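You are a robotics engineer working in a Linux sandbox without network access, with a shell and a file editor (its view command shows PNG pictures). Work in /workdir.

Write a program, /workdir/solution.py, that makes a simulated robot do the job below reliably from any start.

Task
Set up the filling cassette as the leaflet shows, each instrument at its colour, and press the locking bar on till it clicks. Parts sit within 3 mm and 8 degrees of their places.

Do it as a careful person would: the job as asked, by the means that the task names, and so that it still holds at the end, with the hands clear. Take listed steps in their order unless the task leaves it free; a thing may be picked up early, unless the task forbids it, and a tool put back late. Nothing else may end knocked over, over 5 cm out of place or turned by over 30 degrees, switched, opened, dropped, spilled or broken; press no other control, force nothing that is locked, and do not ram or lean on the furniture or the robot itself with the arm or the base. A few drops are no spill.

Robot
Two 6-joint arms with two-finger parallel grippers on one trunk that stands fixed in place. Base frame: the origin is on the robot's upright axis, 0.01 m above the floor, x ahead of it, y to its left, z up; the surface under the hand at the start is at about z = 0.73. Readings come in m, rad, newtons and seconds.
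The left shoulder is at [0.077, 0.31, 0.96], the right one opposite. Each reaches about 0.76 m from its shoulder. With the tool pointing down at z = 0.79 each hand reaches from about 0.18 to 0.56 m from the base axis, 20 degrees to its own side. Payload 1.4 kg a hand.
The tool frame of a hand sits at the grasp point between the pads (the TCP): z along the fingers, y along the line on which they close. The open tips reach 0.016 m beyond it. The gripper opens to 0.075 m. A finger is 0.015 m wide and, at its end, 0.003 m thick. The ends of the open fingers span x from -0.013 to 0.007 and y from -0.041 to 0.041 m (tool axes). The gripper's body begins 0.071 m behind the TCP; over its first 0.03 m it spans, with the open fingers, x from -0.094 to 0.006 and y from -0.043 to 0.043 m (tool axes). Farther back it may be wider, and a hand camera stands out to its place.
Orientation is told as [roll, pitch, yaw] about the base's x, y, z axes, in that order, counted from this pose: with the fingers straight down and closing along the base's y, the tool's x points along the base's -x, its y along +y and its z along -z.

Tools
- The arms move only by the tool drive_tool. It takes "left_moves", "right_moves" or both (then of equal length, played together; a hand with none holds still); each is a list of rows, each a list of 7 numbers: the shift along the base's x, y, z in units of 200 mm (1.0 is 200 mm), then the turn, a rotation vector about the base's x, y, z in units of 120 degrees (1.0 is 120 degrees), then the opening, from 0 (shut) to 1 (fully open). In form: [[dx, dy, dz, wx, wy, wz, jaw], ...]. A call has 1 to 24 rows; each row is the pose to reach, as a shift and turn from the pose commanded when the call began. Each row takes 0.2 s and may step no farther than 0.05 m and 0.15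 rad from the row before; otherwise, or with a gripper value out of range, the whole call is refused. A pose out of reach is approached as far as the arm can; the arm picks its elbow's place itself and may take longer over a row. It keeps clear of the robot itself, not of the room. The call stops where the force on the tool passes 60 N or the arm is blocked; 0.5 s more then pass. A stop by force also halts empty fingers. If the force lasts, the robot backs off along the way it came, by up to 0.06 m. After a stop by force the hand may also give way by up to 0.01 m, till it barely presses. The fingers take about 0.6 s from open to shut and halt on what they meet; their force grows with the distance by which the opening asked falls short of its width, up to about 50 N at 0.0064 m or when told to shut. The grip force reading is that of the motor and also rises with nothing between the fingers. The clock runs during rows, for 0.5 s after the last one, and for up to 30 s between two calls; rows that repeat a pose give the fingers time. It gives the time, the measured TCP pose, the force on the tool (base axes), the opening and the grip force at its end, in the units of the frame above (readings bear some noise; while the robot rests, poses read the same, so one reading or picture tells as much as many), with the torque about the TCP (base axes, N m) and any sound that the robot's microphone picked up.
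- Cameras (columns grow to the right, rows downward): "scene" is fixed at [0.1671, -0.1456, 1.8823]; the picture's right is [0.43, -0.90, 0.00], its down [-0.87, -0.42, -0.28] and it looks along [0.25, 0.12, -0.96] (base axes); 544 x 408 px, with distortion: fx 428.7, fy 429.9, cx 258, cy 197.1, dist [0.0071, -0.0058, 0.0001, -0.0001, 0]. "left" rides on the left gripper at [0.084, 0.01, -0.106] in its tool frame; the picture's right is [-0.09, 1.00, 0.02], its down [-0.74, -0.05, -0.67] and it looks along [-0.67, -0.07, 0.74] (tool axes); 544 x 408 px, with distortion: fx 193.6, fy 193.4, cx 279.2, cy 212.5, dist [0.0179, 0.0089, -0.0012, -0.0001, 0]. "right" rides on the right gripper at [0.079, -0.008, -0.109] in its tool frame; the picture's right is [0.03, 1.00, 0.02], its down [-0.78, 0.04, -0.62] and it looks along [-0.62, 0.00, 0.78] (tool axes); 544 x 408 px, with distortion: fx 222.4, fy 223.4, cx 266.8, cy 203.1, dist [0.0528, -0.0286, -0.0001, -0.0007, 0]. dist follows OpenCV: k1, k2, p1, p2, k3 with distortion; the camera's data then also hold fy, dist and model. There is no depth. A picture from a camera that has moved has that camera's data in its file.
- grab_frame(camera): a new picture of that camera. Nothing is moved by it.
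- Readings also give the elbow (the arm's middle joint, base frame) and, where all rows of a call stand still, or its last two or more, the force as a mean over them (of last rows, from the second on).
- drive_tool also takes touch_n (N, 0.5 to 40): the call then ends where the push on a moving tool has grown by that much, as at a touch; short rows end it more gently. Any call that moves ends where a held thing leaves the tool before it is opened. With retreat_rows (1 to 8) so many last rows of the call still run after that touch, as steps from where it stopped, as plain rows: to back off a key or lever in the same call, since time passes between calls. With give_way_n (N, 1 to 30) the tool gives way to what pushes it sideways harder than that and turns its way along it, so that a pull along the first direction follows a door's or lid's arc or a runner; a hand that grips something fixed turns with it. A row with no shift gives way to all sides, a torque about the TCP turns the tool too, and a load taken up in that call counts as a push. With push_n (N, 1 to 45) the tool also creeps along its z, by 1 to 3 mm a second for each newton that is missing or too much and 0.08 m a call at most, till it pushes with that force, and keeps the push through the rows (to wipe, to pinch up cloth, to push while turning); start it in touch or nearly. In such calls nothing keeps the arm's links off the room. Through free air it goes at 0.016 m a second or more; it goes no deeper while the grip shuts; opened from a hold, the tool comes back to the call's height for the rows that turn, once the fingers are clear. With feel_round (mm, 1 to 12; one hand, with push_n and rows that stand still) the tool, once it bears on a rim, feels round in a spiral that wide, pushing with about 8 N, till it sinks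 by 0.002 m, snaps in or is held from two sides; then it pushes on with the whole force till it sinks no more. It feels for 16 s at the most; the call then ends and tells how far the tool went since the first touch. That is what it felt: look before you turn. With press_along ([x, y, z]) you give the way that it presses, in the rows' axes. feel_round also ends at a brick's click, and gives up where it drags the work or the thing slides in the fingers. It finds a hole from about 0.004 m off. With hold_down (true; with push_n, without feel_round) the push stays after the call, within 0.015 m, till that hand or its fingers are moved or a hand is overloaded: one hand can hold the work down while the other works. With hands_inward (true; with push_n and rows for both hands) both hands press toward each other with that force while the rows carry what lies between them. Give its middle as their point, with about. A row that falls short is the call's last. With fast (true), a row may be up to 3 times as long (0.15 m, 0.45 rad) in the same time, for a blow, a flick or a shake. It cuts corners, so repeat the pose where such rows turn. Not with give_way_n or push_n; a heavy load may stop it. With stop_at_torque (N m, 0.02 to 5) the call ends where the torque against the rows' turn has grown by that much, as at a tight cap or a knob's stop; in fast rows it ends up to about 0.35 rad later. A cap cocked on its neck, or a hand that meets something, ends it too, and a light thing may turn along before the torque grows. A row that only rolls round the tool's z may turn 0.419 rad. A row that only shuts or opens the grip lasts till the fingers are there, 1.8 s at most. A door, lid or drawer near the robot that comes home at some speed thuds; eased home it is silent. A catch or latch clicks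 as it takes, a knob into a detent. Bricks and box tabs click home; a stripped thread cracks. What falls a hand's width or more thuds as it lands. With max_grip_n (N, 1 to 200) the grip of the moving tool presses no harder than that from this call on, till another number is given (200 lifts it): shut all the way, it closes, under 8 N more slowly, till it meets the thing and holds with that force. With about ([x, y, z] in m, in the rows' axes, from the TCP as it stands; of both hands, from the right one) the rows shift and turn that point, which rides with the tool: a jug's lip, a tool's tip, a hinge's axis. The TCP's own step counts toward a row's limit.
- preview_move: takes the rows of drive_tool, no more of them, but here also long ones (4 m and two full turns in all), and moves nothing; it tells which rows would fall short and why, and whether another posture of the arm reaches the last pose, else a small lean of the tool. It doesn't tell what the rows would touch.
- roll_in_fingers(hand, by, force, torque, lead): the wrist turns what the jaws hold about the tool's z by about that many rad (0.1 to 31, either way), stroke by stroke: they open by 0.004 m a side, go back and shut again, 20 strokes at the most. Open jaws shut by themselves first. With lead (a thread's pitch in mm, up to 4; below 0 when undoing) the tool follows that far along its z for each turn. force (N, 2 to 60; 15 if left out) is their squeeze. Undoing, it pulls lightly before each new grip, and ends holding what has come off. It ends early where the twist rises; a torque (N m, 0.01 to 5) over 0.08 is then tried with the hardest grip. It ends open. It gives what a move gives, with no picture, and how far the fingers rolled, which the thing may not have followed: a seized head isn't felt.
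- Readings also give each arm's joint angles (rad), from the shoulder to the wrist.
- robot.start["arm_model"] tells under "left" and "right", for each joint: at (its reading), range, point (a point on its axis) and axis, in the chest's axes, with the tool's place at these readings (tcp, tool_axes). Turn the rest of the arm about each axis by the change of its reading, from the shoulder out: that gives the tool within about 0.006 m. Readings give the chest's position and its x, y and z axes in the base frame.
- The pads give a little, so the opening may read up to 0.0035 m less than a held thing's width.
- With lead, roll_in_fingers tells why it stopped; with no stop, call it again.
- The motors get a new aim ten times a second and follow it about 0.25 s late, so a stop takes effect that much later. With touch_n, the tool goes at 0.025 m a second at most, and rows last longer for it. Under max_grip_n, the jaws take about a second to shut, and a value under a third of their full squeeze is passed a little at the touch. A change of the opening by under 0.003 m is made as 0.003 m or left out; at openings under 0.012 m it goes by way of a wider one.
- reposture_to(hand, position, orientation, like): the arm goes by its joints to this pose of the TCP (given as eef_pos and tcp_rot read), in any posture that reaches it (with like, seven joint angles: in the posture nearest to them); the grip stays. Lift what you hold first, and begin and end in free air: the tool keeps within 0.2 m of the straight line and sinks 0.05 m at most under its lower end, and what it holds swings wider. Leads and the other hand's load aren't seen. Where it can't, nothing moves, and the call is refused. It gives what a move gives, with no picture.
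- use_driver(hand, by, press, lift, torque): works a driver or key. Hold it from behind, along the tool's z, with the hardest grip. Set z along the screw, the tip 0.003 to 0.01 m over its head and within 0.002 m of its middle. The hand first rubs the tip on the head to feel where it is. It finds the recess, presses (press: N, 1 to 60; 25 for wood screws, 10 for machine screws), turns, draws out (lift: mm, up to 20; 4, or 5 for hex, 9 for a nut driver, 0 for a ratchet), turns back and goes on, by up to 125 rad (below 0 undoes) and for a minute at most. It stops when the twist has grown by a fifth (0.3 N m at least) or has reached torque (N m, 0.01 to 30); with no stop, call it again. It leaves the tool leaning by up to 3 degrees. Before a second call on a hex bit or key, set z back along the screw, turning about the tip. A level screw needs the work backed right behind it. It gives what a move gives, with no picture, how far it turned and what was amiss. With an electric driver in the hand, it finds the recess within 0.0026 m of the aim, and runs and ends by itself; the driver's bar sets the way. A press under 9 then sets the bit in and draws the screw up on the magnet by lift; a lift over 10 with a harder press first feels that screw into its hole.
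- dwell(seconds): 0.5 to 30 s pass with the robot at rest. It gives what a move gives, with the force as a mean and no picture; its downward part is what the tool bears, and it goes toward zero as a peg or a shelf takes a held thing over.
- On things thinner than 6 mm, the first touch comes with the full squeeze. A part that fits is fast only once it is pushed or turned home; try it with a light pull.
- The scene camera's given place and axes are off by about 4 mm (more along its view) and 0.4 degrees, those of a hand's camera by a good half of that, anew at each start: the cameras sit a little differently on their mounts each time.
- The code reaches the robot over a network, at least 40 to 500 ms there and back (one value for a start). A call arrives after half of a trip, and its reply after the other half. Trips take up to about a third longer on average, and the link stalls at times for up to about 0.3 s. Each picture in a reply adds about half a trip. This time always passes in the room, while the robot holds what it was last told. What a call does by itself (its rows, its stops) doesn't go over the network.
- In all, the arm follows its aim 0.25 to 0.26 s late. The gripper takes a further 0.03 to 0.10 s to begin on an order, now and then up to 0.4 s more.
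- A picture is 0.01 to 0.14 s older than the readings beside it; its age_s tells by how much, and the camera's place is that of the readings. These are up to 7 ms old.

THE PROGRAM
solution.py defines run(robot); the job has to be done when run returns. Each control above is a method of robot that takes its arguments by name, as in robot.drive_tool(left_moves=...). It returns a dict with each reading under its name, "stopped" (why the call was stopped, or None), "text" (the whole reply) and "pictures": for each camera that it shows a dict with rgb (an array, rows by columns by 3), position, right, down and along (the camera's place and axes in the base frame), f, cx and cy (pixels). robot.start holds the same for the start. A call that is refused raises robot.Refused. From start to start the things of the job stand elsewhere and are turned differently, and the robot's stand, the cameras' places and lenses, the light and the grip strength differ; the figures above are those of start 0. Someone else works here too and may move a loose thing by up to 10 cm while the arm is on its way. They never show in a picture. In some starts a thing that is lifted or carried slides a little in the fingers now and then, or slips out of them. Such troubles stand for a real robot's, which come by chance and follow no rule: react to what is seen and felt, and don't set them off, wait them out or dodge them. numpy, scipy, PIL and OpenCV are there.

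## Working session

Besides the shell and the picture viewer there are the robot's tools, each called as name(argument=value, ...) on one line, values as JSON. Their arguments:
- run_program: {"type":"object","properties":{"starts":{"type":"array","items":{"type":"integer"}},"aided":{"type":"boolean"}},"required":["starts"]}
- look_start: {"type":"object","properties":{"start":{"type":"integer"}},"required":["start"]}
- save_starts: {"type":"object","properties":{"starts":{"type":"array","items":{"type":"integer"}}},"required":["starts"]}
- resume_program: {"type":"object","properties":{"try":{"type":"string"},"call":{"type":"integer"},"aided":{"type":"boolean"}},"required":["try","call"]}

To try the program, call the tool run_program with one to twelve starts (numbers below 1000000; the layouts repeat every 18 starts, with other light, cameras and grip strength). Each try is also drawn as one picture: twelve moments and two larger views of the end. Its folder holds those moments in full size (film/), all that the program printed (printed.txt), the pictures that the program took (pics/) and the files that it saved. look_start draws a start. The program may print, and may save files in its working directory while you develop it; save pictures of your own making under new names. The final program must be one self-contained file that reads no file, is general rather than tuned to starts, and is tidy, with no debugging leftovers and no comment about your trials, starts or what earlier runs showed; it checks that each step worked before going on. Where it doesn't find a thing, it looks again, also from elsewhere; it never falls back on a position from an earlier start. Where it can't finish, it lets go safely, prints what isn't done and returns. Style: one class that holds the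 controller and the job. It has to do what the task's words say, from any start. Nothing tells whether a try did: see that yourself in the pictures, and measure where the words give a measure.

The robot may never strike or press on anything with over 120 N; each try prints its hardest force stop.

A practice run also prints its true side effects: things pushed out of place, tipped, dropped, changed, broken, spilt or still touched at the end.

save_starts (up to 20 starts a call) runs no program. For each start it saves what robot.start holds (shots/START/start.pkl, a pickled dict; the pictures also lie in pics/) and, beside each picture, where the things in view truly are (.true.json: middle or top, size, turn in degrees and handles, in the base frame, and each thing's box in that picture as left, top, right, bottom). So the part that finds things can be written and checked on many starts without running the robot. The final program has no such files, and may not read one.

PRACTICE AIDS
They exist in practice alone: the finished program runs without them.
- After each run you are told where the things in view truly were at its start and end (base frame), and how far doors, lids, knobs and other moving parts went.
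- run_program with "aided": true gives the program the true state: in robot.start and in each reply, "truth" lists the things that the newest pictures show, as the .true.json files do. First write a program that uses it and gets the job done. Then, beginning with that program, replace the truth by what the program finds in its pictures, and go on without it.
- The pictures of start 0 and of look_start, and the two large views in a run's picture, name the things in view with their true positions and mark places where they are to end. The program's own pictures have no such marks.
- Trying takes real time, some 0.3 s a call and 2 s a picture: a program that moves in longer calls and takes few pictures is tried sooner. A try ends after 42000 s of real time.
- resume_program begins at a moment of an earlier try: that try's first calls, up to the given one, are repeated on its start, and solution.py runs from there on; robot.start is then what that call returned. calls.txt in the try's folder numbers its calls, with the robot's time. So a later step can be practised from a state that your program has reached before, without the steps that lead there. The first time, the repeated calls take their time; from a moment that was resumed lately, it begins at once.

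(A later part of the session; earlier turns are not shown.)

View /workdir/runs/042_start83/film.png

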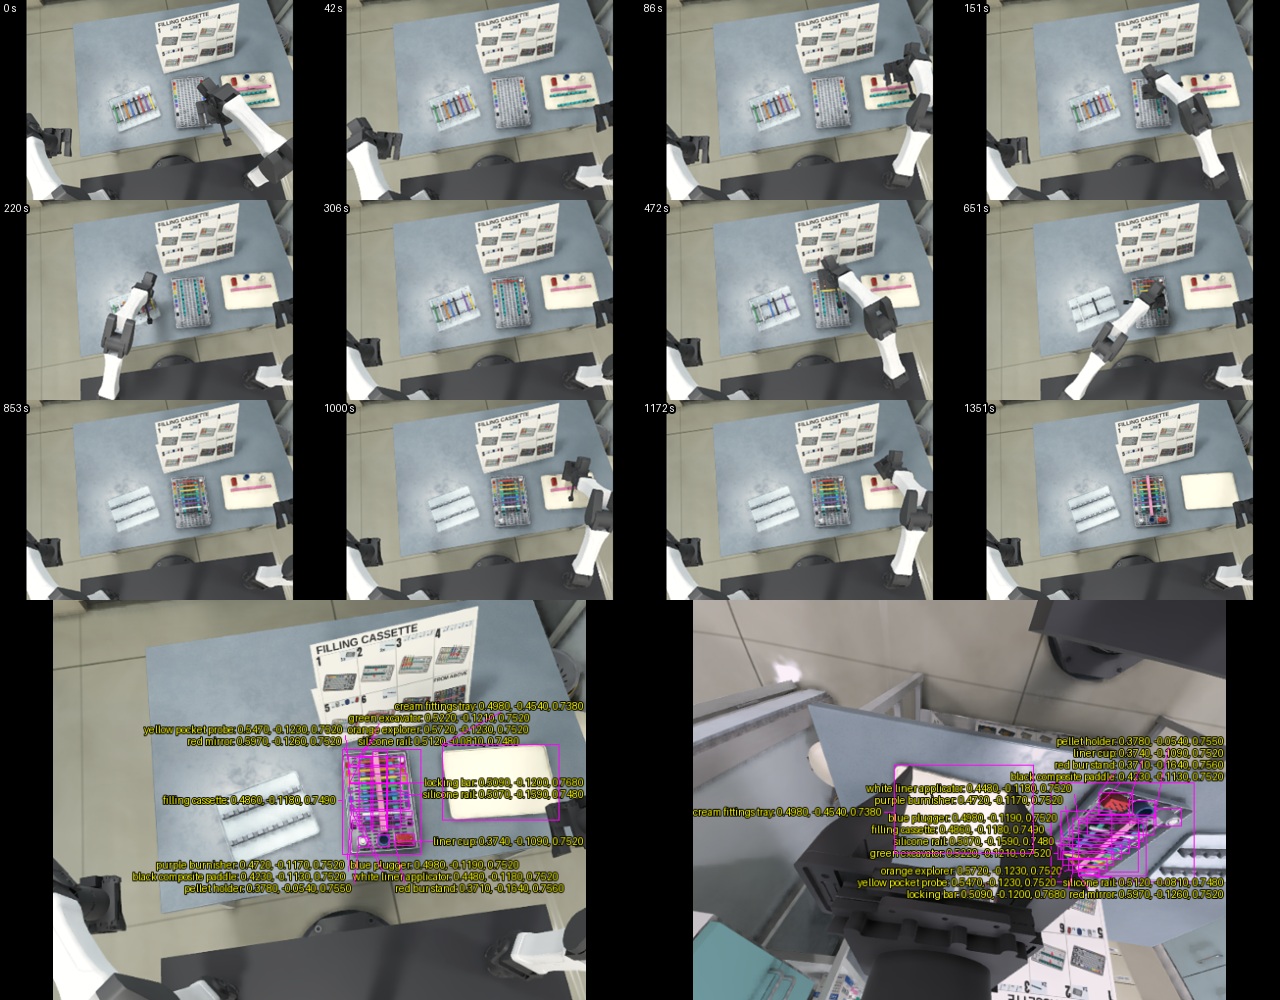

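View /workdir/start0/pics/000_scene.png

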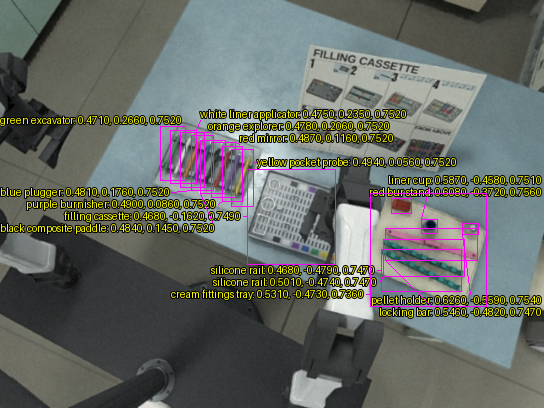

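```bash
cd /workdir && sed -n 1,420p solution.py
```

```text
"""Sets up the dental filling cassette: rails, instruments, small fittings, locking bar.

The slotted floor of the cassette serves as a measuring target for the hand cameras. It first
calibrates both arms, and then guides every held part into its seat. Lengths are in metres;
tables of shapes are in millimetres at nominal size, and the common scale is measured.
"""
from contextlib import suppress
from types import SimpleNamespace as Record

import cv2
import numpy as np
from numpy.linalg import inv, norm
from scipy.optimize import least_squares
from scipy.spatial import ConvexHull
from scipy.spatial.transform import Rotation

MM = 0.001
UP = np.array([0.0, 0.0, 1.0])
HANDS = ("right", "left")
SIDE = {"left": 1.0, "right": -1.0}


# ---------------------------------------------------------------- poses

def rot(vector):
    return cv2.Rodrigues(np.array(vector, float))[0]


def rotvec(R):
    return Rotation.from_matrix(R).as_rotvec()


def pose(position=(0, 0, 0), R=np.eye(3)):
    T = np.eye(4)
    T[:3, :3], T[:3, 3] = R, position
    return T


def twist(v):
    return pose(v[:3], rot(v[3:]))


def untwist(T):
    return np.r_[T[:3, 3], rotvec(T[:3, :3])]


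def turn(axis, degrees):
    return pose(R=rot(np.eye(3)["xyz".index(axis)] * np.radians(degrees)))


def raised(T, height):
    return pose(UP * height) @ T


def apply(T, points):
    return np.asarray(points) @ T[:3, :3].T + T[:3, 3]


def difference(A, B):
    """Shift and turn, in base axes, that lead from pose B to pose A."""
    return np.r_[A[:3, 3] - B[:3, 3], rotvec(A[:3, :3] @ B[:3, :3].T)]


def nudged(T, v):
    return pose(T[:3, 3] + v[:3], rot(v[3:]) @ T[:3, :3])


def distance(A, B, lever):
    """How far apart two poses are; a turn counts by how far it moves a point at the lever's length."""
    return norm(difference(A, B) * [1, 1, 1, lever, lever, lever])


def wrap(angle):
    return (angle + np.pi) % (2 * np.pi) - np.pi


DOWN = turn("y", 180)

# ---------------------------------------------------------------- arms

UPPER_ARM, FOREARM, FOREARM_BEND = 0.264, np.hypot(0.06, 0.245), np.arctan2(0.06, 0.245)
LINKS = np.array([[0, 0, 0], [0.02, 0, 0], [0, 0, UPPER_ARM], [-0.06, 0, 0.245], [0, 0, 0.074], [0, 0, 0]])
AXES = np.eye(3)[[2, 1, 1, 1, 0, 2]]
WRIST_TO_TCP = np.array([0.044, 0, 0.1663])
JAW = 0.075
FINGER_TIP = np.array([5.5, 39.5, 16.3]) * MM
PAD = np.array([-0.8, 0, 9.3]) * MM


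def shoulder(hand):
    return np.array([0.06, 0.3 * SIDE[hand], 0.96])


def chain(hand, q):
    """The tool's pose, and a point on and the direction of each joint's axis."""
    R, p, points, axes = np.eye(3), shoulder(hand), [], []
    for link, axis, angle in zip(LINKS, AXES, q):
        p = p + R @ link
        R = R @ rot(axis * angle)
        points.append(p)
        axes.append(R @ axis)
    return pose(p + R @ WRIST_TO_TCP, R), np.array(points), np.array(axes)


def joints(hand, T):
    """Joint angles for tool poses (..., 4, 4), and the least margin to a limit in rad."""
    R = T[..., :3, :3]
    wrist = T[..., :3, 3] - R @ WRIST_TO_TCP - shoulder(hand)
    q1 = np.arctan2(wrist[..., 1], wrist[..., 0])
    c, s = np.cos(q1)[..., None], np.sin(q1)[..., None]
    ahead, across = c * R[..., 0, :] + s * R[..., 1, :], c * R[..., 1, :] - s * R[..., 0, :]
    q5, q6 = -np.arcsin(np.clip(across[..., 2], -1, 1)), np.arctan2(across[..., 0], across[..., 1])
    pitch = np.arctan2(ahead[..., 2], R[..., 2, 2]) % (2 * np.pi)
    out = np.hypot(wrist[..., 0], wrist[..., 1]) - LINKS[1, 0] - LINKS[4, 2] * np.sin(pitch)
    rise = wrist[..., 2] - LINKS[4, 2] * np.cos(pitch)
    cosine = (out ** 2 + rise ** 2 - UPPER_ARM ** 2 - FOREARM ** 2) / (2 * UPPER_ARM * FOREARM)
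    bend = np.arccos(np.clip(cosine, -1, 1))
    q2 = np.arctan2(out, rise) - np.arctan2(FOREARM * np.sin(bend), UPPER_ARM + FOREARM * np.cos(bend))
    q3 = bend + FOREARM_BEND
    q4 = pitch - q2 - q3
    margin = np.min([1.5 * bend - 0.51 - 5 * np.maximum(cosine - 1, 0), 3.05 - q3, 1.53 - abs(q4), 1.5 - abs(q5),
                     2.05 - abs(q6)], axis=0)
    return np.stack([q1, q2, q3, q4, q5, q6], -1), margin


def gravity_torque(hand, q):
    tool, points, axes = chain(hand, q)
    centres = np.array([points[1], (points[1] + points[2]) / 2, (points[2] + points[3]) / 2, points[4],
                        points[4] + 0.03 * tool[:3, 2], apply(tool, [-0.035, 0, -0.1])])
    weights = -9.8 * np.outer([0, 1.4, 1.0, 0.45, 0.4, 0.7], UP)
    return np.array([np.cross(centres[j:] - points[j], weights[j:]).sum(0) @ axes[j] for j in range(6)])


def path(hand, A, B, step):
    """Poses from A to B: the wrist goes straight, and the tool turns the way its joints allow."""
    qa, qb = joints(hand, A)[0], joints(hand, B)[0]
    swing = (qb[0] - qb[5]) - (qa[0] - qa[5])
    quaternion = Rotation.from_matrix(B[:3, :3] @ A[:3, :3].T).as_quat()
    swing += wrap(2 * np.arctan2(quaternion[2], quaternion[3]) - swing)
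    lean = rotvec(rot(-UP * swing) @ B[:3, :3] @ A[:3, :3].T)
    start, end = apply(A, -WRIST_TO_TCP), apply(B, -WRIST_TO_TCP)
    angle = np.hypot(swing, norm(lean))
    count = int(max((norm(end - start) + 0.12 * abs(swing) + 0.18 * norm(lean)) / step, angle / 0.13)) + 1
    poses = []
    for t in np.arange(1, count + 1) / count:
        T = pose(start + t * (end - start), rot(UP * swing * t) @ rot(lean * t) @ A[:3, :3]) @ pose(WRIST_TO_TCP)
        T[2, 3] = A[2, 3] + t * (B[2, 3] - A[2, 3])
        poses.append(T)
    return poses


def gripper_hulls(gap):
    """Convex pieces of the fingers and of the gripper's body, in the tool frame."""
    sections = [(16.3, -8, 3.3), (0, -21, 5.5), (-13, -31, 7), (-45, -55, 22), (-56, -92, 25), (-70, -92, 25)]
    rings = [[(x, y, z) for x in (back, 6.5) for y in (0, thick)] for z, back, thick in sections]
    pieces = [np.array(a + b) * MM + [0, gap / 2, 0] for a, b in zip(rings, rings[1:])]
    return pieces + [p * [1, -1, 1] for p in pieces] + [box((-94, 7), (-50, 50), (-130, -56)) * MM]


def gripper_points(gap):
    """Points on the fingers, the gripper's body and the camera, in the tool frame."""
    hulls = gripper_hulls(gap) + [box((0, 95), (-24, 24), (-135, -100)) * MM]
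    lines = [np.linspace(a, b, int(norm(a - b) / (0.006 - 0.2 * hull[:, 2].max())) + 2)
             for hull in hulls for i, a in enumerate(hull) for j, b in enumerate(hull[:i]) if i ^ j in (1, 2, 4)]
    return np.unique(np.vstack(lines).round(5), axis=0)


# ---------------------------------------------------------------- shapes

def box(xs, ys, zs):
    return np.array([(x, y, z) for x in xs for y in ys for z in zs], float)


def circle(radius, z, x=0.0, y=0.0, count=32):
    a = np.arange(count) * 2 * np.pi / count
    return np.c_[x + radius * np.cos(a), y + radius * np.sin(a), np.full(count, float(z))]


def lathed(*profile):
    return np.vstack([circle(radius, z) for radius, z in profile])


def loop(points):
    """Edges of a figure on a level face; the body's colour lies to their left."""
    return [(a, b, UP, UP) for a, b in zip(points, np.roll(points, -1, 0))]


def hoop(points):
    """Edges of a line round a cylinder's wall."""
    pairs = [(a, b, a + b - 2 * points.mean(0)) for a, b in zip(points, np.roll(points, -1, 0))]
    return [(a, b, out / norm(out), out / norm(out)) for a, b, out in pairs]


def rim(radius, z, side, x=0.0):
    return loop(circle(radius, z, x, count=int(2.5 * radius) + 8)[::side])


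def rounded(x, y, z, length, width, radius):
    """The outline of a level rectangle with round corners, from its middle and its half sides."""
    count = int(radius / 2) + 2
    arc = np.c_[np.cos(np.linspace(0, np.pi / 2, count)), np.sin(np.linspace(0, np.pi / 2, count))]
    arc = (arc - 1) * (radius - 0.01) + [length, width]
    points = np.vstack([arc, arc[::-1] * [-1, 1], -arc, arc[::-1] * [1, -1]]) + [x, y]
    return np.c_[points, np.full(len(points), z)][norm(points - np.roll(points, 1, 0), axis=1) > 0.1]


def make_shape(pieces, marks=()):
    """A body of convex pieces: their planes, and points along its edges with the two faces' normals."""
    planes, samples = [], []
    edges = [(*mark, -1) for mark in marks]
    for index, piece in enumerate(pieces):
        hull = ConvexHull(piece)
        planes.append(np.unique(hull.equations.round(5), axis=0))
        for face, normal in enumerate(hull.equations[:, :3]):
            for corner, other in enumerate(hull.neighbors[face]):
                a, b = piece[np.delete(hull.simplices[face], corner)]
                if np.cross(b - a, normal) @ hull.equations[other, :3] < 0:
                    a, b = b, a
                if other > face and normal @ hull.equations[other, :3] < 0.9999:
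                    edges.append((a, b, normal, hull.equations[other, :3], index))
    for a, b, left, right, index in edges:
        count = int(norm(b - a) / 3) + 1
        for t in (np.arange(count) + 0.5) / count:
            point = a + t * (b - a)
            if index < 0 or all((p @ np.r_[point, 1]).max() > 0.01 for i, p in enumerate(planes) if i != index):
                samples.append((point, (b - a) / count, left, right))
    points, steps, left, right = np.moveaxis(samples, 1, 0)
    corners = np.vstack(pieces or [points])
    return Record(pieces=pieces, planes=planes, points=points, steps=steps, left=left, right=right,
                  corners=corners[ConvexHull(corners).vertices])


def rail_shape():
    teeth = []
    for x in range(-104, 105, 26):
        ends = np.clip([x - 7.4, x + 7.4], -104, 104)
        teeth.append(np.vstack([box(ends, (-6, 6), (8.9, 15.8)), box(ends + [1.7, -1.7], (-6, 6), (19.4,))]))
    return make_shape([box((-104, 104), (-6, 6), (0, 8.9))] + teeth)


def handle_shape():
    """An instrument's handle along x, with its eight grey rings."""
    marks = [edge for x in (-32, -28, -24, -20, 20, 24, 28, 32) for side in (-1, 1)
             for edge in hoop(circle(5.1, x + 0.6 * side, count=12)[::side, [2, 0, 1]])]
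    return make_shape([lathed((2.9, -54), (5.03, -48.7), (5.03, 48.7), (2.9, 54))[:, [2, 0, 1]]], marks)


def make_kind(shape, grips, ends, entry, aim, leeway=2.5, looms=0.0, turns=(0, 180), faces=(), extra=()):
    """What parts of one form have in common.

    grips: middle, direction of the jaws, width, how far the tips reach below the middle, and cost.
    ends: the points that have to meet the seat. entry: the height at which they meet its guides.
    aim: how closely they are steered there. leeway: how far off its place the seated part may be.
    looms: how much nearer than it is the held part looks, since its outline blurs outward.
    turns: the angles about z that leave the part as it is. faces: the other ways in which it may lie.
    """
    return Record(shape=shape, grips=grips, ends=np.array(ends), entry=entry, aim=aim, leeway=leeway, looms=looms,
                  turns=[turn("z", angle) for angle in turns], rests=[np.eye(4)] + [turn(*face) for face in faces],
                  solids=list(extra) + shape.pieces, long=shape.corners.max() > 50)


def round_kind(shape, height, width):
    grips = [((0, 0, z), (np.cos(a), np.sin(a), 0), width, reach, cost) for a in np.radians(np.arange(0, 180, 15))
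             for z, reach, cost in ((height, 8, 0), (height, 3, 0.6), (height / 2, 3, 4))]
    grips.append(((0, 0, shape.corners.max() / 2), UP, shape.corners.max(), 4, 1))
    return make_kind(shape, grips, ends=[(0, 0, 0), (0, 0, 10)], entry=7, aim=1.0, looms=2.0,
                     turns=range(0, 360, 15), faces=[("x", 90), ("x", 180)])


def make_fixture(name, body, grips):
    """A thing that is not carried, but may be gripped and drawn aside."""
    return Record(name=name, kind=Record(shape=make_shape([body]), solids=[body], grips=grips))


ALONG, ACROSS = np.eye(3)[:2]
RAIL = make_kind(
    rail_shape(), ends=[(-80, 0, 0), (80, 0, 0)], entry=7, aim=1.2, faces=[("x", 90), ("x", 180)],
    grips=[((0, 0, 14), ALONG, 15, 4.5, 0), ((0, 0, 19), ALONG, 15, 4.5, 2)]
    + [((x, 0, 11), ACROSS, 12, 7, 0.3 + abs(x) / 20) for x in (-26, 0, 26)]
    + [((x, 0, 9.7), UP, 19.4, 3, 0.5 + abs(x) / 20) for x in (-26, 0, 26)])
BAR = make_kind(
    make_shape([box((-117, 117), (-8, 8), (0, 8.7)), box((-19.6, 19.6), (-5.8, 5.8), (9.8, 19))],
               rim(4, 8.7, -1, -109) + rim(4, 8.7, -1, 109)),
    ends=[(-109, 0, 0), (109, 0, 0)], entry=9.5, aim=0.9, faces=[("x", 90)],
    grips=[((0, 0, 14), ALONG, 40, 4.5, 0), ((0, 0, 19), ALONG, 40, 6, 2), ((0, 0, 14), ACROSS, 12, 4.5, 0.6)])
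HANDLE = make_kind(
    handle_shape(), ends=[(-40, 0, 0), (40, 0, 0)], entry=8, aim=1.5, leeway=1.5, looms=1.0,
    extra=[box((-84, 84), (-6, 6), (-1, 1))],
    grips=[((x, 0, 0), (0, np.cos(a), np.sin(a)), 10, reach,
            abs(x) / 20 + 4 * abs(a) + (8 - reach) * (10 + abs(x)) / 40)
           for x in (-20, -13, 0, 13, 20) for a in np.arange(-2, 3) * np.pi / 16 for reach in (8, 4.3)])
CUP = round_kind(make_shape([lathed((13.2, 0), (14.3, 2), (14.9, 27.6))], rim(12, 27.6, -1)), 18, 30)
HOLDER = round_kind(make_shape([lathed((10.5, 0), (12, 2), (12, 33.9))], rim(6.9, 34.4, -1) + rim(8.95, 34, 1)), 21, 24)
PLAIN_WALL = make_shape([], [edge for z in range(9, 29, 3) for edge in hoop(circle(12, z, count=24))])
STAND = make_kind(
    make_shape([np.vstack([box((-11.4, 11.4), (-21.2, 21.2), (0.4,)), box((-11.7, 11.7), (-21.5, 21.5), (24.5,))])]),
    ends=[(0, -22, 0), (0, 22, 0)], entry=7, aim=1.0, looms=0.7, faces=[("y", 90), ("x", 90)],
    extra=[box((-6.2, 6.2), (-16, 16), (24, 38))],
    grips=[((0, 0, 17), axis, width, reach, cost + (8 - reach) / 8)
           for axis, width, cost in ((ALONG, 24, 0.2), (ACROSS, 44, 0)) for reach in (8, 3)]
    + [((x, 0, 12.4), UP, 24.5, reach, 5 - reach) for x in (-9.5, 9.5) for reach in (2.5, 1.5)])
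WALL = make_fixture("cassette", box((-60, 60), (-1, 1), (0, 17)),
                    [((x, 0, 14), ACROSS, 5, 3, abs(x) / 50) for x in range(-50, 55, 26)])
RIB = make_fixture("drying tray", box((-46, 46), (-5, 5), (-16, 5)),
                   [((x, y, -1), (np.cos(a), 0, np.sin(a)), 20, 5, abs(a) + abs(y) / 20)
                    for x in (-40, 40) for y in (-6, 0, 6) for a in (-0.3, -0.15, 0, 0.15, 0.3)])

RACK_OUTLINE = np.array([102, 26])
RACK_RIBS = [box((34 * side, 46 * side), (-45, 45), (0, 5)) for side in (-1, 1)]
COLOURS = ("red", "orange", "yellow", "green", "blue", "purple", "white", "black")
HUES = {"red": (1, 12, 0.45), "orange": (26, 11, 0.45), "yellow": (51, 11, 0.45), "green": (131, 20, 0.36),
        "blue": (216, 16, 0.48), "purple": (267, 18, 0.35), "teal": (174, 18, 0.45), "pink": (335, 16, 0.27),
        "copper": (7, 12, 0.55), "navy": (218, 18, 0.33)}
LANES = -115.0 + 26 * np.arange(8)
PATCHES = np.array([[(x, y, 0) for y in (-79, 79)] for x in LANES[:6]])
SLOTS = np.array([(x + 0.25, y - 0.25, 0) for x in range(-135, 136, 10) for y in range(-60, 61, 20)])
RIMS = [(0, 0, 17.4, 144, 94, 7), (117, -60, 6.3, 14.3, 14.3, 14.3), (117, -3, 6.3, 17.3, 17.3, 17.3),
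        (117, 55, 6.6, 14.6, 24.5, 1)]
FLOOR_HEIGHT = 6.0
OUTLINE = np.array([145, 95])
CASSETTE = ([box((-145, 145), (-95, 95), (-FLOOR_HEIGHT, 0)), box((100, 135), (-75, 81), (0, 7))]
            + [box((140 * side, 145 * side), (-95, 95), (0, 18)) for side in (-1, 1)]
            + [box((-145, 145), (90 * side, 95 * side), (0, 18)) for side in (-1, 1)]
            + [box((x - 8, x + 8), (y - 9, y + 9), (0, 7)) for x in (-102, 54) for y in (-40, 40)]
            + [circle(radius, top, x) for x in (-133, 85) for radius, top in ((5.5, 20.5), (3.3, 30))])


def cassette_pattern():
    """What shows of the cassette: the floor's slots and patches, and the rims of the wall and the sockets."""
    figures = [rounded(x, y, 0, 2.05, 7.1, 2.05) for x, y, _ in SLOTS]
    figures += [rounded(x + 0.25, y - 0.25, 0, 9.7, 9, 2) for x in LANES for y in (-80.8, 80.8)]
    figures += [rounded(*place[:3], *np.subtract(place[3:], 0.9 * side))[::side] for place in RIMS for side in (1, -1)]
    shape = make_shape([], [edge for figure in figures for edge in loop(figure)])
    walls = [np.vstack([rounded(x, y, z, *size) for z in (0, 6.3)]) for x, y, _, *size in RIMS[1:]]
    for side in (-1, 1):
        walls += [box((143 * side, 145 * side), (-95, 95), (0, 17)), box((-145, 145), (93 * side, 95 * side), (0, 17))]
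    shape.planes = make_shape(walls).planes
    return Record(name="cassette", kind=Record(shape=shape), colour="black")


PATTERN = cassette_pattern()


def make_parts():
    """The parts in the leaflet's order, each with its seat in the cassette."""
    rows = [("rail", RAIL, "teal", (-24, y, 0), 0) for y in (40, -40)]
    rows += [(colour + " instrument", HANDLE, colour, (x, 0, 14.7), 90) for colour, x in zip(COLOURS, LANES)]
    rows += [("pellet holder", HOLDER, "line", (117, -60, 0), 0), ("liner cup", CUP, "navy", (117, -3, 0), 0),
             ("bur stand", STAND, "copper", (117, 55, 0), 0), ("locking bar", BAR, "pink", (-24, 0, 20.5), 0)]
    return [Record(name=name, kind=kind, colour=colour, place=np.array(place), yaw=yaw, pose=None, last=None,
                   turns=kind.turns[:1] if colour == "red" else kind.turns, seated=False, lost_at=None, mirages=[])
            for name, kind, colour, place, yaw in rows]

# ---------------------------------------------------------------- pictures

def project(view, points):
    """Pixels of points given in the base frame."""
    X = apply(inv(view.camera), points)
    x, y = np.moveaxis(X[..., :2] / np.maximum(X[..., 2:], 1e-3), -1, 0)
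    k1, k2, p1, p2, k3 = view.dist
    r = np.minimum(x * x + y * y, 3.5)
    gain = 1 + r * (k1 + r * (k2 + r * k3))
    return np.stack([view.K[0, 0] * (x * gain + 2 * p1 * x * y + p2 * (r + 2 * x * x)) + view.K[0, 2],
                     view.K[1, 1] * (y * gain + p1 * (r + 2 * y * y) + 2 * p2 * x * y) + view.K[1, 2]], -1)


def sample(image, pixels):
    """Interpolated values at pixels (..., 2); zero outside of the picture."""
    if not pixels.size:
        return np.zeros(pixels.shape[:-1] + image.shape[2:], np.float32)
    grid = np.clip(pixels, -50, 5000).astype(np.float32).reshape(-1, pixels.shape[-2], 2)
    return cv2.remap(image, grid, None, cv2.INTER_LINEAR).reshape(pixels.shape[:-1] + image.shape[2:])


def blur(image, sigma):
    return cv2.GaussianBlur(image, (0, 0), sigma)


def brightness(view, points):
    return np.log(sample(view.rgb.mean(-1), project(view, points)) + 25)


def plane_grid(xs, ys, z=0.0):
    x, y = np.meshgrid(xs, ys)
    return np.stack([x, y, np.full_like(x, z, dtype=float)], -1)


def cover(view, hulls, margin):
    """Mask of the pixels that convex bodies hide."""
    mask = np.zeros(view.rgb.shape[:2], np.uint8)
    for hull in hulls:
        if apply(inv(view.camera), hull)[:, 2].min() > 0.005:
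            outline = cv2.convexHull(np.round(np.clip(project(view, hull), -3000, 3000) * 8).astype(np.int32))
            cv2.fillConvexPoly(mask, outline, 1, shift=3)
    disc = cv2.getStructuringElement(cv2.MORPH_ELLIPSE, (2 * margin + 1, 2 * margin + 1))
    return cv2.dilate(mask, disc).astype(np.float32)


def likeness(view, colour):
    """From 0 to 1: how much each pixel looks like this colour. "line" stands for thin dark lines."""
    if colour not in view.maps:
        rgb = blur(view.rgb, 0.6)
        a, b = rgb[..., 0] - 0.5 * (rgb[..., 1] + rgb[..., 2]), 0.866 * (rgb[..., 1] - rgb[..., 2])
        saturation = np.hypot(a, b) / (rgb.max(-1) + 12)
        light = np.log(view.rgb.mean(-1) + 15)
        if colour in HUES:
            hue, width, usual = HUES[colour]
            off = wrap(np.arctan2(b, a) - np.radians(hue)) / np.radians(width)
            result = np.clip((saturation / usual - 0.5) / 0.4, 0, 1) * np.exp(-0.25 * np.square(off * off))
        else:
            if colour == "line":
                contrast = 2.5 * cv2.morphologyEx(light, cv2.MORPH_BLACKHAT, np.ones((5, 5)))
            elif colour == "black":
                contrast = 1.2 * (cv2.blur(light, (41, 41)) - light) + 0.2
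            else:
                contrast = 1.5 * (light - cv2.blur(light, (41, 41))) + 0.35
            result = np.clip(contrast, 0, 1) * np.clip((0.24 - saturation) / 0.12, 0, 1)
        view.maps[colour] = result.astype(np.float32)
    return view.maps[colour]
```

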